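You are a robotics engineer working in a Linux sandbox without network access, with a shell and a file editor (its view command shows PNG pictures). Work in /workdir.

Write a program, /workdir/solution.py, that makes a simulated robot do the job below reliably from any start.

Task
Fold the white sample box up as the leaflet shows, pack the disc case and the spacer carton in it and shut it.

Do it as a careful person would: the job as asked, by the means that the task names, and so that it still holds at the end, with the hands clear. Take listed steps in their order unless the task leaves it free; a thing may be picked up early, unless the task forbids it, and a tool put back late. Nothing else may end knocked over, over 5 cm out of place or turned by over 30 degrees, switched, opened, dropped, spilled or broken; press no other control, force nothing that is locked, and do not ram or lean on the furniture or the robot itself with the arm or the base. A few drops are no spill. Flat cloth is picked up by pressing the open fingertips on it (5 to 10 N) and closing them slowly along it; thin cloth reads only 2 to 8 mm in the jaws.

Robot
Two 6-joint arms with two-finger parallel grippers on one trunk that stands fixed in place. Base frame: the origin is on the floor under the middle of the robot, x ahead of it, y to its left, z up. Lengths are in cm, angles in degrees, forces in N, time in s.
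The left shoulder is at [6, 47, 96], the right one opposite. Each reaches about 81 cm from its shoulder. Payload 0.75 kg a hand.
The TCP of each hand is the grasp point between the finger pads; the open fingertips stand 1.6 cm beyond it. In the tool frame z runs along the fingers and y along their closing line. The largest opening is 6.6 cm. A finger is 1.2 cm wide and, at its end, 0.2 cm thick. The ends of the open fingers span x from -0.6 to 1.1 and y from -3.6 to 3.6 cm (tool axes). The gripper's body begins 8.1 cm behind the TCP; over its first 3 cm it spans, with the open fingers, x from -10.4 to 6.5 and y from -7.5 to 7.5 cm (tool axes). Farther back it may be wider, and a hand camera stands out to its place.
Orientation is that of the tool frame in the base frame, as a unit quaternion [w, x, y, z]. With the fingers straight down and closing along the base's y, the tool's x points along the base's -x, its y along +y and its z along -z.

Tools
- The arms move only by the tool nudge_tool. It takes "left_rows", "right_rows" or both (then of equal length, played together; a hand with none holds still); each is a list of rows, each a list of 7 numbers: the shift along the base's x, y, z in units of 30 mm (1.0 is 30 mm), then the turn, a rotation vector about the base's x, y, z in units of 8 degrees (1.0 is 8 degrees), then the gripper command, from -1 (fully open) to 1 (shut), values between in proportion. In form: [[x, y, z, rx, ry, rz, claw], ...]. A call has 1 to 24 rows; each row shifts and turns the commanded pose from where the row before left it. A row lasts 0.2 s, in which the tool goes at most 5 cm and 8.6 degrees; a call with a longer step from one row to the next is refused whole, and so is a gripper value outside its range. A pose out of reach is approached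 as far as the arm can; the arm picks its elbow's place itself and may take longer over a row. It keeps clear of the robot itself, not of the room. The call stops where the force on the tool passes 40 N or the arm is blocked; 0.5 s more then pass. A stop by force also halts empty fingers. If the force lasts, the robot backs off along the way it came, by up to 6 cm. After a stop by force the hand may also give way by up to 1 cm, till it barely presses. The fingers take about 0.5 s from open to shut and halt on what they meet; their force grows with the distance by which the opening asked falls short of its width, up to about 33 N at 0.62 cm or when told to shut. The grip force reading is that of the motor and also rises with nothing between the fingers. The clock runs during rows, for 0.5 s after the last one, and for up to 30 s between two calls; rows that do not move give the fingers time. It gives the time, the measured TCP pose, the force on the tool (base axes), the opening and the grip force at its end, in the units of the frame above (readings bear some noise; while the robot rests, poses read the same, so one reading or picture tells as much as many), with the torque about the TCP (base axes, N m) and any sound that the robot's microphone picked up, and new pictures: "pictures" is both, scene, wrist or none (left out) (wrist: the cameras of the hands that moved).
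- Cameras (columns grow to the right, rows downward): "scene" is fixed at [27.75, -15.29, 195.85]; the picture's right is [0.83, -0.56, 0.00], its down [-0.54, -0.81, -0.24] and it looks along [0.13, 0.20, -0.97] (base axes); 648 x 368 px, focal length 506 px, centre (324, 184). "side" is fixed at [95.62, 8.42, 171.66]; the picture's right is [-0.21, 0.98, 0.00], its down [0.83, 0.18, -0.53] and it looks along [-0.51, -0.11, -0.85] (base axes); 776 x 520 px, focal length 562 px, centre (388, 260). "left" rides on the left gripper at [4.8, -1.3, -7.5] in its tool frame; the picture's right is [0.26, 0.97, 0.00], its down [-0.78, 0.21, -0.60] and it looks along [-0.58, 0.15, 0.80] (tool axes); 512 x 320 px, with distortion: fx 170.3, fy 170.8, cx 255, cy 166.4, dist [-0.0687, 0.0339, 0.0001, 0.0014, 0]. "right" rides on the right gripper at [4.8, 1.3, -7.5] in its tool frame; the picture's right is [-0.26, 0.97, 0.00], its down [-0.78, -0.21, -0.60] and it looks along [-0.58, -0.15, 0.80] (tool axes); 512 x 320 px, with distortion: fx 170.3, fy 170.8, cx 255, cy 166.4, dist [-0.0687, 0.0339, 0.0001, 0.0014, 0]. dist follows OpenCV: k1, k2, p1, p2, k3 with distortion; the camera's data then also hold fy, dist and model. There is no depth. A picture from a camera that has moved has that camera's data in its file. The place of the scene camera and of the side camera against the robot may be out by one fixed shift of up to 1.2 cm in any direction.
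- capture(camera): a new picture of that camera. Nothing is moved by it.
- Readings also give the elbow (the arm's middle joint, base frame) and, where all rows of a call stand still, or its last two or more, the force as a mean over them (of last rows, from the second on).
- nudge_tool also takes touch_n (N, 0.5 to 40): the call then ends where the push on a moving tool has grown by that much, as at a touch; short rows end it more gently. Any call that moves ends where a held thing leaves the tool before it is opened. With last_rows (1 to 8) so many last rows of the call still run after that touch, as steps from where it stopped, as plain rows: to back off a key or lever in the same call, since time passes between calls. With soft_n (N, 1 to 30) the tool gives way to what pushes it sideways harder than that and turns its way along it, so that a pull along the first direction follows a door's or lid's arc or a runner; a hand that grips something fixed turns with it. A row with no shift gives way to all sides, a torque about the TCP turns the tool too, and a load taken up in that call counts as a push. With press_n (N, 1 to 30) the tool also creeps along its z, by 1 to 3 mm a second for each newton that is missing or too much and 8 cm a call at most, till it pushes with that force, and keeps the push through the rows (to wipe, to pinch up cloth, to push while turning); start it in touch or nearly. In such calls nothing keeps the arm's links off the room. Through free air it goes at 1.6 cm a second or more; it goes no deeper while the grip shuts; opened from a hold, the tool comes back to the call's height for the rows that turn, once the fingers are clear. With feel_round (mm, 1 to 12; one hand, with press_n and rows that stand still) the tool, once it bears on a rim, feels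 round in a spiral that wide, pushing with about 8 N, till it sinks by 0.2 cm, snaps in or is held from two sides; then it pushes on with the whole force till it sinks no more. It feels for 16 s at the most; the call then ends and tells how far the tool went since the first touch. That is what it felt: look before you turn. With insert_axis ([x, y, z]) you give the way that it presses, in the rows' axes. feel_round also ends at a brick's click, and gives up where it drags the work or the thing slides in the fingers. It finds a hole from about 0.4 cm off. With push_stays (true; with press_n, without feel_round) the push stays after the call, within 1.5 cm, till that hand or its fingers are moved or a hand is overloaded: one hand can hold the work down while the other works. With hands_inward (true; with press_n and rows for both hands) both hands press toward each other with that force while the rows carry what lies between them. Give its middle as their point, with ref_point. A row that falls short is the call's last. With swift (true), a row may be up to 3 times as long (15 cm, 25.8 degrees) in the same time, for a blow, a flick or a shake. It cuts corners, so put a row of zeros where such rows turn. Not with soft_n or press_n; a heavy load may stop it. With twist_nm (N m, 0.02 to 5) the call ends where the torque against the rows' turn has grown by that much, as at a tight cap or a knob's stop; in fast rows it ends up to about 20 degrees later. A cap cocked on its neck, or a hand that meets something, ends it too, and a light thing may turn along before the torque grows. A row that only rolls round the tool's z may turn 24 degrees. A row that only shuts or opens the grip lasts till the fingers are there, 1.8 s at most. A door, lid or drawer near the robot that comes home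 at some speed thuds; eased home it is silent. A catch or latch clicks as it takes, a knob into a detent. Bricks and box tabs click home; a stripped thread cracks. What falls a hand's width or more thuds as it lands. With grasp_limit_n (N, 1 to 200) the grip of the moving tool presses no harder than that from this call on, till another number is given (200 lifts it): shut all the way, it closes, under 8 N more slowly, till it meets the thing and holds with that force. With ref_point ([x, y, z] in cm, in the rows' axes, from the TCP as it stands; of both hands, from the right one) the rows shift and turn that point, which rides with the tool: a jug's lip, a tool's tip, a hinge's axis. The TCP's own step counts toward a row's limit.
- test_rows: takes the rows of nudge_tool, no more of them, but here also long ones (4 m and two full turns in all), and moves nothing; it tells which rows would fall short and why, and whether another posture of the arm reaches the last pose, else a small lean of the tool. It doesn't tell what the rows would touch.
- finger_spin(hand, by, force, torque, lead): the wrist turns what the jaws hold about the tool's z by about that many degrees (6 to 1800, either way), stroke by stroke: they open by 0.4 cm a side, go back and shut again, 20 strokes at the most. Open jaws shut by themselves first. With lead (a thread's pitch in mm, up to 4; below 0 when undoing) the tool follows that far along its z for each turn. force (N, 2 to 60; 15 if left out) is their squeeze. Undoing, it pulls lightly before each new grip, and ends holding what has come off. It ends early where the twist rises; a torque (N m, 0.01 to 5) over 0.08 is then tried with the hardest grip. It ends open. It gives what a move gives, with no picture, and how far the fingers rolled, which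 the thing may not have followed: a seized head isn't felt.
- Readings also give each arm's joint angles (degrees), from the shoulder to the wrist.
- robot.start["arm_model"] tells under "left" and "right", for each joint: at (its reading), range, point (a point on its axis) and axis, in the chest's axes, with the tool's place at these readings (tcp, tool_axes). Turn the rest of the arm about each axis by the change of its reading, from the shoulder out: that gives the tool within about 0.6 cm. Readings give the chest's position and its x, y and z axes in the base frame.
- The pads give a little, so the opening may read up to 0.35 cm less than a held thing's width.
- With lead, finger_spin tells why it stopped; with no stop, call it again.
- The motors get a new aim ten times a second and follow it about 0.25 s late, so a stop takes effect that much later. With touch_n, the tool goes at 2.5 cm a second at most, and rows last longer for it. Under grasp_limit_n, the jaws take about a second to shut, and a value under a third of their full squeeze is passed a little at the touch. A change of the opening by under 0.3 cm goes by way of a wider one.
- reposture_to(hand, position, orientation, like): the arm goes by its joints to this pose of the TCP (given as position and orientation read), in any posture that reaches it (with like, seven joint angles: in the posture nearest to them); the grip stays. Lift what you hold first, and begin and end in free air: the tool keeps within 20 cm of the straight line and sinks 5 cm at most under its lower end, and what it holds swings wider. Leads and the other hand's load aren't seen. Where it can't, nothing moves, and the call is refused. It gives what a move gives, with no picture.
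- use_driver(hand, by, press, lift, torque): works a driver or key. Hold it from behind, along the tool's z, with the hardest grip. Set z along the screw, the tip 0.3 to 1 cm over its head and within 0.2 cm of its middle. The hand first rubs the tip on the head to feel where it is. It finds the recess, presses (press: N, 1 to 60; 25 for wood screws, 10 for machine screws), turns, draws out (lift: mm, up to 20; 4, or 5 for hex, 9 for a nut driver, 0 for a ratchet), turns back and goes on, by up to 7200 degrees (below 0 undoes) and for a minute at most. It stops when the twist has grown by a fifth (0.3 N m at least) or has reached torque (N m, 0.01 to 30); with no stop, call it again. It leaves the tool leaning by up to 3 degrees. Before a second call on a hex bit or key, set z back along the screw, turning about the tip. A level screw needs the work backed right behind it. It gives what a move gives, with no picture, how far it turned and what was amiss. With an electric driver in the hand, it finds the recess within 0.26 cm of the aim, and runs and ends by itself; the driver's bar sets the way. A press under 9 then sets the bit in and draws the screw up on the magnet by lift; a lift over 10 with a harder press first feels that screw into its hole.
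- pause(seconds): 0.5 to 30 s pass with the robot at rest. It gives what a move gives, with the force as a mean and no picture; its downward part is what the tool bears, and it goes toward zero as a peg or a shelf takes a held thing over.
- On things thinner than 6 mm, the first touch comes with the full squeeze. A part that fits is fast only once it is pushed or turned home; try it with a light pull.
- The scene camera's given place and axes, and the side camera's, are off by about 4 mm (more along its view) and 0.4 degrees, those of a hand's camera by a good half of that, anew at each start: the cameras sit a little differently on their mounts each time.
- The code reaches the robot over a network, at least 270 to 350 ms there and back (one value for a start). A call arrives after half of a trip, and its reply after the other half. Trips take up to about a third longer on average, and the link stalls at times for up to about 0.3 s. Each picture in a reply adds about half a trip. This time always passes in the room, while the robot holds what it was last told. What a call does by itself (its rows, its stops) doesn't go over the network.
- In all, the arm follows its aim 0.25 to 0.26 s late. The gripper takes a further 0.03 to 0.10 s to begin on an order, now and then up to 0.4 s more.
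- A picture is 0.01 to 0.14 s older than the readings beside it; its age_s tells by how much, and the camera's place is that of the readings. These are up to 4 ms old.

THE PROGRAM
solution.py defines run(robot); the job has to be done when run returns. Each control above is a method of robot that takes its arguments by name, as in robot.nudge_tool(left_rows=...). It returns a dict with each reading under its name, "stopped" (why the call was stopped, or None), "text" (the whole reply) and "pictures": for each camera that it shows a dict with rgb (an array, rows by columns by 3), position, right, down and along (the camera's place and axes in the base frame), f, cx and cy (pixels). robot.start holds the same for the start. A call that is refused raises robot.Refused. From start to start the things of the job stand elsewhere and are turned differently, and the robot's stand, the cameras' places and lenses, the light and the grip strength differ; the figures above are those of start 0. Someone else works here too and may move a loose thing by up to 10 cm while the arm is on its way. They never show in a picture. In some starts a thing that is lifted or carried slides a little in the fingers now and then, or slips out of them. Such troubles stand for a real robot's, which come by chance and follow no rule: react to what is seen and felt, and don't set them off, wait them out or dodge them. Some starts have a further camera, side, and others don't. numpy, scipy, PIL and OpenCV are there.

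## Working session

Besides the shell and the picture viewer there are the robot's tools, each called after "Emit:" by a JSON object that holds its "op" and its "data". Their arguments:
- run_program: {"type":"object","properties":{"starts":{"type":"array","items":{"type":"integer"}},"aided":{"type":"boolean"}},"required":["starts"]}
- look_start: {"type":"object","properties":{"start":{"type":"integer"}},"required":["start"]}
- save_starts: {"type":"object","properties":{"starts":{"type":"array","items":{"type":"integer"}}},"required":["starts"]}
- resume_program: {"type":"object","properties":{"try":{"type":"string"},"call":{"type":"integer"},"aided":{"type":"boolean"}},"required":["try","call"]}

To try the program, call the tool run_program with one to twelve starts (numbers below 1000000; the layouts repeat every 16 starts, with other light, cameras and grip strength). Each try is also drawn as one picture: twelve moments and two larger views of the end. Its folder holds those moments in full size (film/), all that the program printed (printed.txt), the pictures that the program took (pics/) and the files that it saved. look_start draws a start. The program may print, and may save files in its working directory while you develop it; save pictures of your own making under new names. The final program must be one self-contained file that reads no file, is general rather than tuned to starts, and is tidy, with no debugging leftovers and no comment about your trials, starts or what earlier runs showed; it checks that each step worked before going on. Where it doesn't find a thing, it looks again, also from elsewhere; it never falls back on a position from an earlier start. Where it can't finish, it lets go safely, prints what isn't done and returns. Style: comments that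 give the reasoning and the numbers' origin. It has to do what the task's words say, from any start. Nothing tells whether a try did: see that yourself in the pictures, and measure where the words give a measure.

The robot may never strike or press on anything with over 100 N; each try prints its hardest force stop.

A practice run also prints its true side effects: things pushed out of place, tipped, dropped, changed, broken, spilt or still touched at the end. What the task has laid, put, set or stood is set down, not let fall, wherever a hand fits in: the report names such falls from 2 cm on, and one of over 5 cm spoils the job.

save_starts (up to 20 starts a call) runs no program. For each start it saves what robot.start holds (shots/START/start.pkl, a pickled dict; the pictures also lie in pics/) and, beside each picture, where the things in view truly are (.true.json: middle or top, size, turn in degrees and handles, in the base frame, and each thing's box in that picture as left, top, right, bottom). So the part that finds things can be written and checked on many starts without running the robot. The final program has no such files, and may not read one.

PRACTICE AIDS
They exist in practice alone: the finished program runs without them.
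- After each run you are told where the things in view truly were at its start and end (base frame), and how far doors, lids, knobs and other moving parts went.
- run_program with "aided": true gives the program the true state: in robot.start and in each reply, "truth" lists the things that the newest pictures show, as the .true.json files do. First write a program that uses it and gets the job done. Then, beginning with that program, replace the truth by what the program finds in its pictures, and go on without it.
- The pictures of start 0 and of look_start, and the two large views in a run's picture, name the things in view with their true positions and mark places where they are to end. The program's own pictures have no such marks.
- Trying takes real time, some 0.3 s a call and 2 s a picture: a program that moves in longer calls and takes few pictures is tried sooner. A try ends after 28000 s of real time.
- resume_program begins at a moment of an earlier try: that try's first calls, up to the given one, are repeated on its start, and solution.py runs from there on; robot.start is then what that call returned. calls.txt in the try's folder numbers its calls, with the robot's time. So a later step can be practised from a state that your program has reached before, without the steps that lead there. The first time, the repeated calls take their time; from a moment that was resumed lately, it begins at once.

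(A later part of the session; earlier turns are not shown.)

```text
truly, at the start (base frame, cm): white sample box middle [32.9, 11.7, 74.1], turned 30.0 degrees; disc case middle [50.7, -14.5, 75.1], turned 130.0 degrees; white sample box inside top [32.9, 11.9, 74.3], turned 30.0 degrees; spacer carton middle [61.1, -4.0, 75.1], turned 173.0 degrees; white sample box back wall middle [27.1, 21.9, 74.1], turned to -0.0 degrees (shut 90.0, open 0.0); white sample box right side middle [43.1, 17.6, 74.1], turned to 0.0 degrees (shut 90.0, open 0.0); white sample box left side middle [22.8, 5.9, 74.1], turned to 0.0 degrees (shut 90.0, open 0.0); white sample box right back ear middle [37.2, 27.7, 74.1], turned to 0.0 degrees (shut 90.0, open 0.0); white sample box left back ear middle [17.0, 16.0, 74.1], turned to 0.0 degrees (shut 90.0, open 0.0); white sample box front wall middle [38.8, 1.6, 74.1], turned to -0.0 degrees (shut 90.0, open 0.0); white sample box wall top middle [40.3, -0.9, 74.1], turned to -0.0 degrees (shut 90.0, open 0.0); white sample box right front ear middle [49.0, 7.4, 74.1], turned to -0.0 degrees (shut 90.0, open 0.0); white sample box left front ear middle [28.7, -4.3, 74.1], turned to -0.0 degrees (shut 90.0, open 0.0); white sample box lid middle [21.5, 31.6, 74.1], turned to 0.0 degrees (shut 90.0, open 0.0); white sample box inner wall middle [41.7, -3.4, 74.1], turned to -0.0 degrees (shut 90.0, open 0.0); leaflet middle [57.9, 29.7, 87.3], turned -45.0 degrees
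truly, at the end (base frame, cm): white sample box middle [38.7, -9.3, 74.1], turned 2.0 degrees; disc case middle [38.6, -5.5, 75.4], turned -175.0 degrees; white sample box inside top [38.7, -9.2, 74.3], turned 2.0 degrees; spacer carton middle [38.5, -12.4, 75.4], turned 2.0 degrees; white sample box wall top middle [38.9, -18.2, 79.2], turned to 92.2 degrees (shut 90.0, open 0.0); white sample box left front ear middle [32.7, -18.4, 76.7], turned to 89.6 degrees (shut 90.0, open 0.0); white sample box front wall middle [38.9, -18.5, 76.7], turned to 89.5 degrees (shut 90.0, open 0.0); white sample box inner wall middle [38.9, -17.8, 76.7], turned to 87.0 degrees (shut 90.0, open 0.0); white sample box lid flap middle [38.9, -17.3, 76.5], turned to 85.3 degrees (shut 90.0, open 0.0); white sample box right front ear middle [45.1, -18.0, 76.7], turned to 89.6 degrees (shut 90.0, open 0.0); leaflet middle [57.9, 29.7, 87.3], turned -45.0 degrees; white sample box left side middle [29.5, -9.6, 76.7], turned to 89.6 degrees (shut 90.0, open 0.0); white sample box left lid wing middle [29.9, -9.1, 76.9], turned to 88.8 degrees (shut 90.0, open 0.0); white sample box lid middle [38.6, -8.6, 78.9], turned to 94.4 degrees (shut 90.0, open 0.0)
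truly, parts that move: white sample box back wall turns from 90 (shut) to 0 (open) degrees: -0 at the start, -1.5 to 90.5 on the way, 87.7 at the end; white sample box right side turns from 90 (shut) to 0 (open) degrees: 0 at the start, 0 to 162.1 on the way, 89.7 at the end; white sample box left side turns from 90 (shut) to 0 (open) degrees: 0 at the start, 0 to 162.2 on the way, 89.6 at the end; white sample box right back ear turns from 90 (shut) to 0 (open) degrees: 0 at the start, -77.6 to 155.7 on the way, 89.5 at the end; white sample box left back ear turns from 90 (shut) to 0 (open) degrees: 0 at the start, -78 to 155.5 on the way, 89.5 at the end; white sample box front wall turns from 90 (shut) to 0 (open) degrees: -0 at the start, -0.3 to 90 on the way, 89.5 at the end; white sample box wall top turns from 90 (shut) to 0 (open) degrees: -0 at the start, -0 to 94.6 on the way, 92.2 at the end; white sample box right front ear turns from 90 (shut) to 0 (open) degrees: -0 at the start, -77.2 to 157 on the way, 89.6 at the end

start 215: the program ran to its end; ended at 2395 s after 1158 calls; force stops 1, the hardest at 42 N; side effects: none; picture: runs/102_start215/film.png
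truly, at the start (base frame, cm): white sample box middle [37.6, 20.0, 74.1], turned 59.0 degrees; disc case middle [53.0, -5.6, 75.1], turned -59.0 degrees; white sample box inside top [37.5, 20.1, 74.3], turned 59.0 degrees; spacer carton middle [61.5, 8.3, 75.1], turned 128.0 degrees; white sample box back wall middle [27.6, 26.1, 74.1], turned to -0.0 degrees (shut 90.0, open 0.0); white sample box right back ear middle [33.7, 36.1, 74.1], turned to 0.0 degrees (shut 90.0, open 0.0); white sample box right side middle [43.7, 30.1, 74.1], turned to 0.0 degrees (shut 90.0, open 0.0); white sample box lid middle [18.0, 31.9, 74.1], turned to 0.0 degrees (shut 90.0, open 0.0); white sample box left back ear middle [21.6, 16.1, 74.1], turned to 0.0 degrees (shut 90.0, open 0.0); leaflet middle [50.7, 47.8, 87.3], turned -47.0 degrees; white sample box right lid wing middle [23.2, 41.2, 74.1], turned to 0.0 degrees (shut 90.0, open 0.0); white sample box left side middle [31.6, 10.0, 74.1], turned to 0.0 degrees (shut 90.0, open 0.0); white sample box left lid wing middle [12.2, 22.9, 74.1], turned to 0.0 degrees (shut 90.0, open 0.0); white sample box front wall middle [47.7, 14.0, 74.1], turned to -0.0 degrees (shut 90.0, open 0.0); white sample box right front ear middle [53.7, 24.0, 74.1], turned to -0.0 degrees (shut 90.0, open 0.0); white sample box wall top middle [50.1, 12.5, 74.1], turned to -0.0 degrees (shut 90.0, open 0.0)
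truly, at the end (base frame, cm): white sample box middle [46.6, 3.5, 74.1], turned 31.0 degrees; disc case middle [44.4, 7.1, 75.4], turned 31.0 degrees; white sample box inside top [46.5, 3.7, 74.3], turned 31.0 degrees; spacer carton middle [48.1, 0.9, 75.4], turned -150.0 degrees; leaflet middle [50.7, 47.8, 87.3], turned -47.0 degrees; white sample box back wall middle [41.9, 11.5, 76.7], turned to 87.7 degrees (shut 90.0, open 0.0); white sample box right back ear middle [47.5, 14.4, 76.7], turned to 89.5 degrees (shut 90.0, open 0.0); white sample box left back ear middle [36.7, 7.9, 76.7], turned to 89.5 degrees (shut 90.0, open 0.0)
truly, parts that move: white sample box back wall turns from 90 (shut) to 0 (open) degrees: -0 at the start, -1.9 to 90.5 on the way, 87.7 at the end; white sample box right back ear turns from 90 (shut) to 0 (open) degrees: 0 at the start, -76.8 to 156.4 on the way, 89.5 at the end; white sample box right side turns from 90 (shut) to 0 (open) degrees: 0 at the start, 0 to 161.9 on the way, 89.6 at the end; white sample box lid turns from 90 (shut) to 0 (open) degrees: 0 at the start, -1.2 to 94.5 on the way, 94.4 at the end; white sample box left back ear turns from 90 (shut) to 0 (open) degrees: 0 at the start, -75.4 to 156.3 on the way, 89.5 at the end; white sample box right lid wing turns from 90 (shut) to 0 (open) degrees: 0 at the start, 0 to 152.9 on the way, 90.1 at the end; white sample box left side turns from 90 (shut) to 0 (open) degrees: 0 at the start, 0 to 161.6 on the way, 89.6 at the end; white sample box left lid wing turns from 90 (shut) to 0 (open) degrees: 0 at the start, 0 to 161.6 on the way, 96.3 at the end
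Stopped at 146 s: the disc case has moved

start 216: the program ran to its end; ended at 2461 s after 1244 calls; force stops 2, the hardest at 40 N; side effects: none; picture: runs/102_start216/film.png
truly, at the start (base frame, cm): white sample box middle [49.0, 3.7, 74.1], turned 5.0 degrees; disc case middle [37.5, -34.0, 75.1], turned 33.0 degrees; white sample box inside top [49.0, 3.9, 74.3], turned 5.0 degrees; spacer carton middle [51.9, -29.3, 75.1], turned 118.0 degrees; white sample box left back ear middle [36.4, 14.3, 74.1], turned to 0.0 degrees (shut 90.0, open 0.0); white sample box left side middle [37.3, 2.7, 74.1], turned to 0.0 degrees (shut 90.0, open 0.0); white sample box back wall middle [48.0, 15.4, 74.1], turned to -0.0 degrees (shut 90.0, open 0.0); white sample box left lid wing middle [36.4, 26.0, 74.1], turned to 0.0 degrees (shut 90.0, open 0.0); white sample box left front ear middle [38.3, -9.0, 74.1], turned to -0.0 degrees (shut 90.0, open 0.0); white sample box lid middle [47.1, 26.5, 74.1], turned to 0.0 degrees (shut 90.0, open 0.0); white sample box front wall middle [50.0, -8.0, 74.1], turned to -0.0 degrees (shut 90.0, open 0.0); white sample box inner wall middle [50.5, -13.7, 74.1], turned to -0.0 degrees (shut 90.0, open 0.0); white sample box wall top middle [50.2, -10.9, 74.1], turned to -0.0 degrees (shut 90.0, open 0.0); white sample box right back ear middle [59.7, 16.3, 74.1], turned to 0.0 degrees (shut 90.0, open 0.0); white sample box right side middle [60.7, 4.7, 74.1], turned to 0.0 degrees (shut 90.0, open 0.0); white sample box right lid wing middle [57.7, 27.8, 74.1], turned to 0.0 degrees (shut 90.0, open 0.0)
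truly, at the end (base frame, cm): white sample box middle [39.3, -3.0, 74.1], turned -7.0 degrees; disc case middle [39.4, 1.1, 75.4], turned 172.0 degrees; white sample box inside top [39.3, -2.9, 74.3], turned -7.0 degrees; spacer carton middle [38.7, -5.9, 75.4], turned 172.0 degrees; white sample box wall top middle [38.1, -11.8, 79.3], turned to 90.1 degrees (shut 90.0, open 0.0); white sample box left front ear middle [32.0, -11.0, 76.7], turned to 89.6 degrees (shut 90.0, open 0.0); white sample box front wall middle [38.1, -12.1, 76.7], turned to 89.4 degrees (shut 90.0, open 0.0); white sample box inner wall middle [38.2, -11.4, 76.7], turned to 89.1 degrees (shut 90.0, open 0.0); white sample box lid flap middle [38.2, -11.0, 76.8], turned to 86.3 degrees (shut 90.0, open 0.0); white sample box right front ear middle [44.3, -12.6, 76.7], turned to 89.6 degrees (shut 90.0, open 0.0); white sample box left back ear middle [34.2, 6.6, 76.7], turned to 89.5 degrees (shut 90.0, open 0.0)
truly, parts that move: white sample box left back ear turns from 90 (shut) to 0 (open) degrees: 0 at the start, -68.8 to 153.6 on the way, 89.5 at the end; white sample box left side turns from 90 (shut) to 0 (open) degrees: 0 at the start, 0 to 159.9 on the way, 90.4 at the end; white sample box back wall turns from 90 (shut) to 0 (open) degrees: -0 at the start, -1.8 to 90.5 on the way, 87.6 at the end; white sample box left lid wing turns from 90 (shut) to 0 (open) degrees: 0 at the start, 0 to 160.4 on the way, 89.6 at the end; white sample box left front ear turns from 90 (shut) to 0 (open) degrees: -0 at the start, -68.6 to 152.4 on the way, 89.6 at the end; white sample box lid turns from 90 (shut) to 0 (open) degrees: 0 at the start, -1 to 94.5 on the way, 93.4 at the end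; white sample box front wall turns from 90 (shut) to 0 (open) degrees: -0 at the start, -0.4 to 90.6 on the way, 89.4 at the end; white sample box inner wall turns from 90 (shut) to 0 (open) degrees: -0 at the start, -0 to 155 on the way, 89.1 at the end

start 217: the program ran to its end; ended at 2334 s after 1104 calls; force stops 0; side effects: none; picture: runs/102_start217/film.png
truly, at the start (base frame, cm): white sample box middle [39.9, 0.0, 74.1], turned -7.0 degrees; disc case middle [37.9, -31.0, 75.1], turned -148.0 degrees; white sample box inside top [39.9, 0.2, 74.3], turned -7.0 degrees; spacer carton middle [52.0, -32.1, 75.1], turned -54.0 degrees; white sample box inner wall middle [37.8, -17.3, 74.1], turned to -0.0 degrees (shut 90.0, open 0.0); white sample box wall top middle [38.1, -14.5, 74.1], turned to -0.0 degrees (shut 90.0, open 0.0); white sample box front wall middle [38.5, -11.6, 74.1], turned to -0.0 degrees (shut 90.0, open 0.0); white sample box right front ear middle [50.1, -13.0, 74.1], turned to -0.0 degrees (shut 90.0, open 0.0); white sample box left front ear middle [26.9, -10.2, 74.1], turned to -0.0 degrees (shut 90.0, open 0.0); white sample box left side middle [28.3, 1.5, 74.1], turned to -0.0 degrees (shut 90.0, open 0.0); white sample box left back ear middle [29.7, 13.0, 74.1], turned to 0.0 degrees (shut 90.0, open 0.0); white sample box back wall middle [41.3, 11.7, 74.1], turned to -0.0 degrees (shut 90.0, open 0.0); white sample box right side middle [51.5, -1.4, 74.1], turned to 0.0 degrees (shut 90.0, open 0.0); white sample box left lid wing middle [32.1, 24.4, 74.1], turned to 0.0 degrees (shut 90.0, open 0.0); white sample box right back ear middle [52.9, 10.2, 74.1], turned to 0.0 degrees (shut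 90.0, open 0.0); white sample box lid middle [42.7, 22.8, 74.1], turned to 0.0 degrees (shut 90.0, open 0.0)
truly, at the end (base frame, cm): white sample box middle [42.0, -0.1, 74.1], turned 2.0 degrees; disc case middle [42.0, 3.6, 75.4], turned 2.0 degrees; white sample box inside top [42.0, 0.1, 74.3], turned 2.0 degrees; spacer carton middle [42.0, -3.1, 75.4], turned -178.0 degrees; white sample box left front ear middle [36.0, -9.1, 76.7], turned to 89.6 degrees (shut 90.0, open 0.0); white sample box wall top middle [42.3, -8.9, 79.2], turned to 91.1 degrees (shut 90.0, open 0.0); white sample box left back ear middle [35.4, 8.6, 76.7], turned to 89.4 degrees (shut 90.0, open 0.0); white sample box back wall middle [41.7, 9.2, 76.7], turned to 87.5 degrees (shut 90.0, open 0.0); white sample box front wall middle [42.3, -9.2, 76.7], turned to 89.4 degrees (shut 90.0, open 0.0)
truly, parts that move: white sample box inner wall turns from 90 (shut) to 0 (open) degrees: -0 at the start, -0.1 to 123.9 on the way, 88.1 at the end; white sample box wall top turns from 90 (shut) to 0 (open) degrees: -0 at the start, -0.1 to 93.4 on the way, 91.1 at the end; white sample box front wall turns from 90 (shut) to 0 (open) degrees: -0 at the start, -0.3 to 90.6 on the way, 89.4 at the end; white sample box right front ear turns from 90 (shut) to 0 (open) degrees: -0 at the start, -74 to 155.4 on the way, 89.6 at the end; white sample box left front ear turns from 90 (shut) to 0 (open) degrees: -0 at the start, -75.9 to 152.4 on the way, 89.6 at the end; white sample box left side turns from 90 (shut) to 0 (open) degrees: -0 at the start, -0 to 161.7 on the way, 89.6 at the end; white sample box left back ear turns from 90 (shut) to 0 (open) degrees: 0 at the start, -76.3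 to 155.4 on the way, 89.4 at the end; white sample box back wall turns from 90 (shut) to 0 (open) degrees: -0 at the start, -2 to 90.5 on the way, 87.5 at the end

start 218: the program ran to its end; ended at 2848 s after 1443 calls; force stops 3, the hardest at 48 N; side effects: none; picture: runs/102_start218/film.png
truly, at the start (base frame, cm): white sample box middle [38.2, 12.2, 74.1], turned 64.0 degrees; disc case middle [54.4, -17.8, 75.1], turned 141.0 degrees; white sample box inside top [38.1, 12.3, 74.3], turned 64.0 degrees; spacer carton middle [65.3, -11.7, 75.1], turned -88.0 degrees; white sample box right side middle [43.3, 22.7, 74.1], turned to 0.0 degrees (shut 90.0, open 0.0); white sample box back wall middle [27.6, 17.3, 74.1], turned to -0.0 degrees (shut 90.0, open 0.0); white sample box right back ear middle [32.8, 27.8, 74.1], turned to 0.0 degrees (shut 90.0, open 0.0); white sample box left front ear middle [43.7, -3.5, 74.1], turned to -0.0 degrees (shut 90.0, open 0.0); white sample box front wall middle [48.8, 7.1, 74.1], turned to -0.0 degrees (shut 90.0, open 0.0); white sample box right front ear middle [53.9, 17.6, 74.1], turned to -0.0 degrees (shut 90.0, open 0.0); white sample box left side middle [33.1, 1.6, 74.1], turned to 0.0 degrees (shut 90.0, open 0.0); white sample box left back ear middle [22.6, 6.7, 74.1], turned to 0.0 degrees (shut 90.0, open 0.0); white sample box lid middle [17.6, 22.1, 74.1], turned to 0.0 degrees (shut 90.0, open 0.0); white sample box wall top middle [51.4, 5.8, 74.1], turned to -0.0 degrees (shut 90.0, open 0.0); white sample box right lid wing middle [21.9, 31.9, 74.1], turned to 0.0 degrees (shut 90.0, open 0.0); white sample box inner wall middle [53.9, 4.6, 74.1], turned to -0.0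 degrees (shut 90.0, open 0.0)
truly, at the end (base frame, cm): white sample box middle [46.8, 2.5, 74.1], turned 28.0 degrees; disc case middle [44.9, 5.8, 75.4], turned -152.0 degrees; white sample box inside top [46.7, 2.7, 74.3], turned 28.0 degrees; spacer carton middle [48.4, 0.2, 75.4], turned -152.0 degrees; leaflet middle [55.8, 42.2, 87.3], turned -49.0 degrees; white sample box back wall middle [42.5, 10.7, 76.7], turned to 87.4 degrees (shut 90.0, open 0.0); white sample box left back ear middle [37.1, 7.5, 76.7], turned to 89.5 degrees (shut 90.0, open 0.0); white sample box right back ear middle [48.3, 13.3, 76.7], turned to 89.4 degrees (shut 90.0, open 0.0)
truly, parts that move: white sample box right side turns from 90 (shut) to 0 (open) degrees: 0 at the start, 0 to 162.3 on the way, 89.6 at the end; white sample box back wall turns from 90 (shut) to 0 (open) degrees: -0 at the start, -2 to 90.5 on the way, 87.4 at the end; white sample box right back ear turns from 90 (shut) to 0 (open) degrees: 0 at the start, -78.2 to 161.7 on the way, 89.4 at the end; white sample box left front ear turns from 90 (shut) to 0 (open) degrees: -0 at the start, -73.3 to 157.4 on the way, 89.6 at the end; white sample box front wall turns from 90 (shut) to 0 (open) degrees: -0 at the start, -0.4 to 90.6 on the way, 89.4 at the end; white sample box right front ear turns from 90 (shut) to 0 (open) degrees: -0 at the start, -77.8 to 157.9 on the way, 89.6 at the end; white sample box left side turns from 90 (shut) to 0 (open) degrees: 0 at the start, 0 to 161.1 on the way, 90.4 at the end; white sample box left back ear turns from 90 (shut) to 0 (open) degrees: 0 at the start, -73.7 to 157.5 on the way, 89.5 at the end
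Stopped at 126 s: the disc case has moved
Stopped at 1495 s: the front wall has not locked

start 219: the program ran to its end; ended at 2406 s after 1172 calls; force stops 1, the hardest at 40 N; side effects: none; picture: runs/102_start219/film.png
truly, at the start (base frame, cm): white sample box middle [42.6, 0.5, 74.1], turned -14.0 degrees; disc case middle [35.1, -26.1, 75.1], turned -91.0 degrees; white sample box inside top [42.7, 0.7, 74.3], turned -14.0 degrees; spacer carton middle [53.4, -31.3, 75.1], turned 77.0 degrees; white sample box left side middle [31.3, 3.3, 74.1], turned to 0.0 degrees (shut 90.0, open 0.0); white sample box left front ear middle [28.5, -8.1, 74.1], turned to -0.0 degrees (shut 90.0, open 0.0); white sample box left back ear middle [34.0, 14.7, 74.1], turned to 0.0 degrees (shut 90.0, open 0.0); white sample box front wall middle [39.9, -10.9, 74.1], turned to -0.0 degrees (shut 90.0, open 0.0); white sample box wall top middle [39.2, -13.7, 74.1], turned to -0.0 degrees (shut 90.0, open 0.0); white sample box back wall middle [45.4, 11.9, 74.1], turned to -0.0 degrees (shut 90.0, open 0.0); white sample box inner wall middle [38.5, -16.4, 74.1], turned to -0.0 degrees (shut 90.0, open 0.0); white sample box left lid wing middle [37.7, 25.7, 74.1], turned to 0.0 degrees (shut 90.0, open 0.0); white sample box right side middle [54.0, -2.2, 74.1], turned to 0.0 degrees (shut 90.0, open 0.0); white sample box right front ear middle [51.2, -13.6, 74.1], turned to -0.0 degrees (shut 90.0, open 0.0); white sample box lid middle [48.1, 22.8, 74.1], turned to 0.0 degrees (shut 90.0, open 0.0); white sample box right back ear middle [56.8, 9.1, 74.1], turned to 0.0 degrees (shut 90.0, open 0.0)
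truly, at the end (base frame, cm): white sample box middle [39.3, -2.0, 74.1], turned -3.0 degrees; disc case middle [39.3, 1.5, 75.4], turned -4.0 degrees; white sample box inside top [39.3, -1.8, 74.3], turned -3.0 degrees; spacer carton middle [39.0, -4.9, 75.4], turned 176.0 degrees; white sample box wall top middle [38.8, -10.8, 79.3], turned to 80.7 degrees (shut 90.0, open 0.0); white sample box left front ear middle [32.7, -10.5, 76.6], turned to 89.6 degrees (shut 90.0, open 0.0); white sample box front wall middle [38.8, -11.1, 76.7], turned to 89.5 degrees (shut 90.0, open 0.0); white sample box inner wall middle [38.8, -10.4, 76.8], turned to 98.4 degrees (shut 90.0, open 0.0); white sample box lid flap middle [38.9, -10.0, 76.5], turned to 85.5 degrees (shut 90.0, open 0.0); white sample box left back ear middle [33.5, 7.2, 76.6], turned to 89.5 degrees (shut 90.0, open 0.0); white sample box right front ear middle [45.0, -11.1, 76.7], turned to 89.6 degrees (shut 90.0, open 0.0)
truly, parts that move: white sample box left side turns from 90 (shut) to 0 (open) degrees: 0 at the start, 0 to 161.9 on the way, 91.1 at the end; white sample box left front ear turns from 90 (shut) to 0 (open) degrees: -0 at the start, -76.6 to 153.4 on the way, 89.6 at the end; white sample box left back ear turns from 90 (shut) to 0 (open) degrees: 0 at the start, -76.9 to 153.1 on the way, 89.5 at the end; white sample box front wall turns from 90 (shut) to 0 (open) degrees: -0 at the start, -0.2 to 90.6 on the way, 89.5 at the end; white sample box wall top turns from 90 (shut) to 0 (open) degrees: -0 at the start, -0.1 to 83 on the way, 80.7 at the end; white sample box back wall turns from 90 (shut) to 0 (open) degrees: -0 at the start, -1.2 to 90.5 on the way, 87.7 at the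 end; white sample box inner wall turns from 90 (shut) to 0 (open) degrees: -0 at the start, -0.1 to 155.1 on the way, 98.4 at the end; white sample box left lid wing turns from 90 (shut) to 0 (open) degrees: 0 at the start, 0 to 156.9 on the way, 89.4 at the end
```

View /workdir/runs/102_start210/film.png

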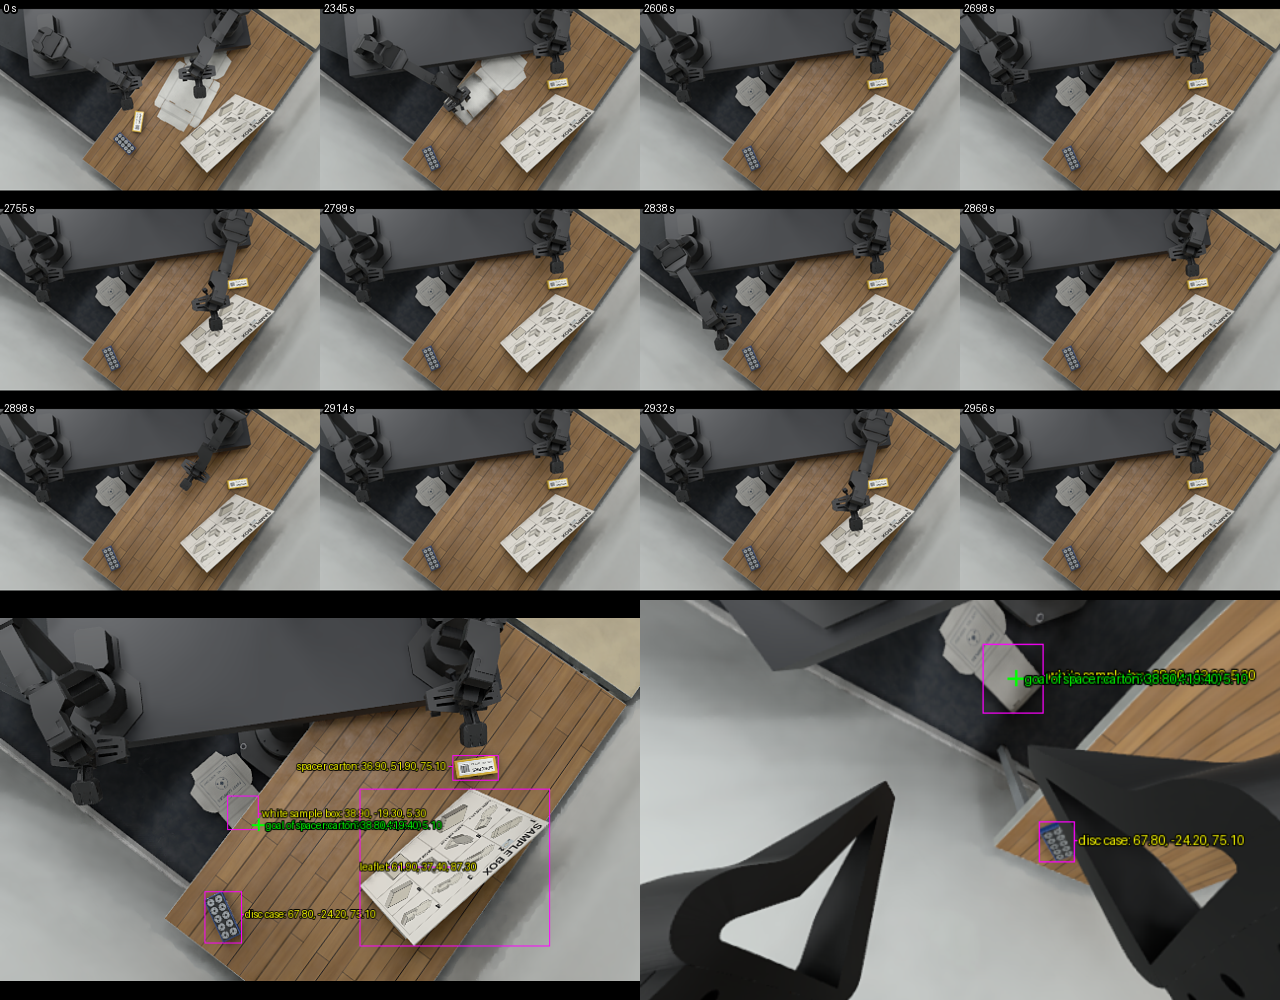

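```bash
cd /workdir; awk '{print}' runs/102_start210/calls.txt | cut -c1-150 | awk 'NR>1080 && NR<1290' | sed -n '1,3p'; grep -n "" runs/102_start210/calls.txt | awk -F'[ :]+' '{print}' | cut -c1-90 | sed -n '1180,1275p'; cat src/i_fold.py | sed -n 1,175p
```

```text
1081 2148.1 s nudge_tool
1082 2148.6 s capture
1083 2149.3 s capture
1180:1180 2400.3 s capture
1181:1181 2408.3 s nudge_tool
1182:1182 2413.8 s nudge_tool
1183:1183 2415.3 s nudge_tool
1184:1184 2416.8 s nudge_tool
1185:1185 2417.2 s capture
1186:1186 2419.6 s nudge_tool
1187:1187 2421.6 s nudge_tool
1188:1188 2425.7 s nudge_tool
1189:1189 2427.2 s nudge_tool
1190:1190 2428.7 s nudge_tool
1191:1191 2430.2 s nudge_tool
1192:1192 2430.5 s capture
1193:1193 2431.2 s capture
1194:1194 2435.8 s nudge_tool
1195:1195 2441.5 s nudge_tool
1196:1196 2446.4 s pause
1197:1197 2447.9 s reposture_to
1198:1198 2451.0 s nudge_tool
1199:1199 2451.4 s capture
1200:1200 2452.5 s capture
1201:1201 2460.1 s nudge_tool
1202:1202 2461.7 s nudge_tool
1203:1203 2463.1 s nudge_tool
1204:1204 2463.5 s capture
1205:1205 2465.2 s nudge_tool
1206:1206 2466.8 s nudge_tool
1207:1207 2467.1 s capture
1208:1208 2469.5 s nudge_tool
1209:1209 2471.0 s nudge_tool
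1210:1210 2474.7 s nudge_tool
1211:1211 2476.2 s nudge_tool
1212:1212 2477.7 s nudge_tool
1213:1213 2479.2 s nudge_tool
1214:1214 2480.7 s nudge_tool
1215:1215 2482.5 s nudge_tool
1216:1216 2484.2 s nudge_tool
1217:1217 2486.1 s nudge_tool
1218:1218 2487.8 s nudge_tool
1219:1219 2489.5 s nudge_tool
1220:1220 2491.7 s nudge_tool
1221:1221 2493.1 s nudge_tool
1222:1222 2494.2 s reposture_to
1223:1223 2495.3 s reposture_to
1224:1224 2497.5 s nudge_tool
1225:1225 2498.7 s reposture_to
1226:1226 2499.8 s reposture_to
1227:1227 2501.9 s nudge_tool
1228:1228 2503.9 s nudge_tool
1229:1229 2505.4 s nudge_tool
1230:1230 2507.5 s nudge_tool
1231:1231 2510.3 s nudge_tool
1232:1232 2511.8 s nudge_tool
1233:1233 2512.8 s reposture_to
1234:1234 2513.9 s reposture_to
1235:1235 2517.2 s nudge_tool
1236:1236 2520.3 s nudge_tool
1237:1237 2520.9 s capture
1238:1238 2526.9 s nudge_tool
1239:1239 2530.6 s nudge_tool
1240:1240 2531.0 s capture
1241:1241 2539.4 s capture
1242:1242 2540.1 s capture
1243:1243 2541.9 s capture
1244:1244 2543.9 s capture
1245:1245 2545.7 s capture
1246:1246 2548.9 s nudge_tool
1247:1247 2549.2 s capture
1248:1248 2550.7 s capture
1249:1249 2555.9 s nudge_tool
1250:1250 2556.3 s capture
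1251:1251 2557.8 s capture
1252:1252 2561.7 s nudge_tool
1253:1253 2562.1 s capture
1254:1254 2563.3 s capture
1255:1255 2568.3 s nudge_tool
1256:1256 2569.8 s nudge_tool
1257:1257 2570.3 s capture
1258:1258 2571.9 s capture
1259:1259 2577.2 s nudge_tool
1260:1260 2577.7 s capture
1261:1261 2579.2 s capture
1262:1262 2583.0 s nudge_tool
1263:1263 2583.4 s capture
1264:1264 2584.3 s capture
1265:1265 2589.3 s nudge_tool
1266:1266 2589.6 s capture
1267:1267 2597.3 s capture
1268:1268 2605.0 s capture
1269:1269 2605.7 s capture
1270:1270 2607.2 s capture
1271:1271 2609.1 s capture
1272:1272 2610.6 s capture
1273:1273 2613.7 s nudge_tool
1274:1274 2614.1 s capture
1275:1275 2615.3 s capture

# ---------------------------------------------------------------- folding

PRESS = 24.0     # a planted fingertip holds about half of this sideways
NIPS = (26, 15), (28, 15), (24, 12), (28, 12)       # press and grip (N) that are tried in turn on a flat flap
# Angles of the front wall's three hinges after it has been rolled: sprung back, stuck between the sides, and home.
SPRUNG, WEDGED, LOCKED = (52, 30, 88), (88, 30, 88), (90, 90, 90)
EASE = (None, None, 1.02), (), (), (None, None, 1.35), ()      # the jaws ease off the rolled front wall, 0.9 cm thick


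def peak_for(rest):
    """A crease springs back to five eighths of the angle that it was bent to, less 4 degrees. Its
    friction also keeps it at any angle up to 15 degrees short of that."""
    return (rest + 4) / 0.625


class Folder(Finder):
    """The steps that fold the blank."""

    def __init__(self, robot):
        super().__init__(robot)
        self.roles = make_roles()
        self.todo = [*SIDES, *EARS, "inner", "raise", "front", *LID_FLAPS, "back", "lid"]      # as on the leaflet
        self.set = {}       # the angles to which flaps have sprung back

    def choose(self, step):
        """Hands and settings for a step. If none will do, the box is moved to where some will."""
        for _ in range(4):
            plan = self.plan(self.roles[step]) or not self.handles() and self.plan(self.roles[step], least=-0.7)
            if plan:
                self.park(*(hand for hand in HANDS if hand not in dict(plan)))
                return plan
            if not self.relocate(step):
                break
        raise Failed("no hand reaches the %s" % step)

    def handles(self):
        return [flap for flap in SIDES + LID_FLAPS if self.tracker.angles()[flap] > 45]

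    def find_place(self, steps, pinch, free):
        """The nearest place to which the box can be drawn, clear of the points free, and where most
        of the next steps can be done: the boxes on the way there, the hand and the settings of its pinch."""
        B, c = self.tracker.box()
        outline = marks(fold(self.tracker.angles()))[0][::3]
        footing = np.array([(x, y, 0) for x in (-4, 4) for y in (0, 12)])

        def room(box):
            points = outline @ box[0].T + box[1]
            return min(self.clearance(points, 0) - 2, cdist(points[:, :2], free[:, :2]).min(initial=99) - 4,
                       -self.table.distance(footing @ box[0].T + box[1]).max())

        moves = [(x, y, yaw) for x in range(-24, 25, 2) for y in range(-30, 31, 2) for yaw in range(-63, 64, 7)]
        least, best, most = min(0, room((B, c)) - 0.01), None, 0
        for x, y, yaw in sorted(moves, key=lambda m: np.hypot(np.hypot(m[0], m[1]), 0.3 * m[2])):
            end = rot(EZ, yaw) @ B, c + vec(x, y, 0)
            if not (26 < end[1][0] < 56 and abs(end[1][1]) < 25) or room(end) < 0:
                continue
            if not all(self.plan(self.roles[step], end, 1.0) for step in steps[most::-1]):
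                continue
            way = [(rot(EZ, s * yaw) @ B, c + s * vec(x, y, 0)) for s in np.linspace(0, 1, 8)]
            if min(map(room, way)) < least:
                continue
            pinches = []
            for hand in HANDS:
                costs = np.full((len(way), len(pinch.cost)), np.inf)
                for row, box in zip(costs, way):
                    index, cost, _ = self.options(hand, pinch, box, 0, ())
                    row[index] = cost
                pinches.append((costs.max(0).min(), hand, costs.max(0).argmin()))
            cost, hand, index = min(pinches)
            if cost < np.inf:
                best, most = (way, hand, pinch.settings[index]), most + 1
                while most < len(steps) and self.plan(self.roles[steps[most]], end, 1.0):
                    most += 1
                if most == len(steps):
                    break
        self.found = most
        return best

    def relocate(self, first=None, free=np.zeros((0, 3))):
        """Draws the box over the table by one of its upright flaps, if there is a better place for it."""
        steps = [step for step in dict.fromkeys([first, *self.todo]) if step in self.roles]
        place = self.handles() and self.find_place(steps, pinch_role(self.handles(), self.tracker.angles()), free)
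        if not place:
            return False
        way, hand, settings = place
        self.park(HANDS[hand == "left"])
        p, R = self.pinch(hand, settings)
        self.move(hand, *((c + B @ (p + 0.1 * EZ), B @ R) for B, c in way), step=1)
        self.settle(hand, within=0.3)
        self.note("drawn", hand, self.found)
        self.tracker.put(*way[-1])
        self.unpinch(hand, settings)
        self.measure(hand, {settings[0]: (self.tracker.angles()[settings[0]], 3)}, 1.5)
        return True

    def pinch(self, hand, settings):
        angles = self.tracker.angles()
        self.approach(hand, *pinch_pose(settings, angles, 5), 3.5)
        self.go(hand, pinch_pose(settings, angles), (None, None, 0), (), (), (), grasp_limit_n=25)
        if not 0.05 < self.arms[hand].gap < 0.6:
            raise Stopped("the fingers missed the %s" % settings[0])
        return pinch_pose(settings, angles)

    def unpinch(self, hand, settings):
        """Leaves a flap as far folded as it will stay; its friction keeps it where it is left."""
        flap, angles = settings[0], self.tracker.angles()
        if self.set.get(flap, 0) > 75:
            angles[flap] = 89 if flap in SIDES else self.set[flap]
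            self.go(hand, (*pinch_pose(settings, angles), None, 0 * EZ), (), step=0.3)
            self.tracker.expect(flap, angles[flap], 2)
        self.go(hand, (*pinch_pose(settings, angles), 3.5), (), pinch_pose(settings, angles, 5))

    def approach(self, hand, p, R, opening):
        """Takes a hand to a pose in free air by the box, and corrects it by its own camera."""
        if np.linalg.norm(self.local(hand)[0] - p) > 3 or np.trace(self.local(hand)[1].T @ R) < 2.8:
            self.travel(hand, *self.world(p, R)[:2], opening)
        self.go(hand, (p, R, opening))
        self.sight(hand, p, R)

    def sight(self, hand, p, R):
        for _ in range(3):
            self.settle(hand, *self.world(p, R)[:2])
            self.watch(hand)
            if np.linalg.norm(self.local(hand)[0] - p) < 0.35:
                break

    def measure(self, hand, guesses, slid=0.5):
        """Finds the box again, and the angles of hinges given as name: (guess, spread)."""
        self.tracker.disturb(slid, 3 * slid)
        for hinge, (guess, spread) in guesses.items():
            self.tracker.expect(hinge, guess, spread)
        if slid > 0.6:
            self.look("scene")
        self.look(hand, guesses)

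    def bent(self, flap):
        angles = self.tracker.angles()
        return angles[flap] + (angles["top"] if flap == "inner" else 0)

    def plant(self, hand, p, R, force):
        """Sets the fingertips down lightly, and only then presses: near its shoulder an arm is so
        stiff that 3 mm make 15 N. Returns how much higher than expected they have come to stand."""
        self.go(hand, (p, R), (None, None, None, -7 * EZ), step=0.4)
        higher = np.clip(self.local(hand)[0][2] - p[2], -0.6, 0.6)
        self.go(hand, (p + higher * EZ, R, None, -force * EZ), ())
        self.note("planted %.2f" % higher, hand, force)
        return higher

    def level(self, hand, flap, pose, tilt):
        """Rolls the pressed hand until the outer fingertip only just bears on the table. The
        torque about the TCP tells how the load is shared. Returns the tilt that was found."""
        arm, axis = self.arms[hand], self.tracker.box()[0] @ cross(PANELS[flap][2], EZ)
        below = False       # whether the outer tip has been felt to bear
        for _ in range(14):
            outer = 0.5 + axis @ arm.torque / (PRESS * arm.gap)
            below |= outer > 0.3
            if below and outer < 0.3 or tilt < -7:
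                break
            self.note("level %.2f" % outer, hand, tilt)
            tilt += (0.5 if outer > 0.75 else 0.25) if below else -0.7
            self.go(hand, pose(tilt), ())
        return tilt

    def stroke(self, hand, flap, settings, press, grip):
        """Plants one fingertip inside the hinge, nips the flap's edge with the other one and rolls
        the hand over the planted tip."""
        arm, (depth, _, inset), angle = self.arms[hand], edge_of(flap), self.bent(flap)
        flat, overhang, higher = angle < 6, depth * np.cos(np.radians(angle)), 0.0
        if not flat:    # the farther inside, the faster the flap rises; for the inner wall both hinges now bend
            inset = np.clip(OPEN - 0.65 - overhang, inset + 0.85 * (flap == "inner"), 2.2)
        span = inset + overhang
        tilt, wide = np.interp(angle, (6, 6.1, 10, 18), (-3, -0.5, 0, 3)), min(OPEN, span + 0.6 + angle / 30)

        def pose(tilt, gap=wide, lift=0.0):
```

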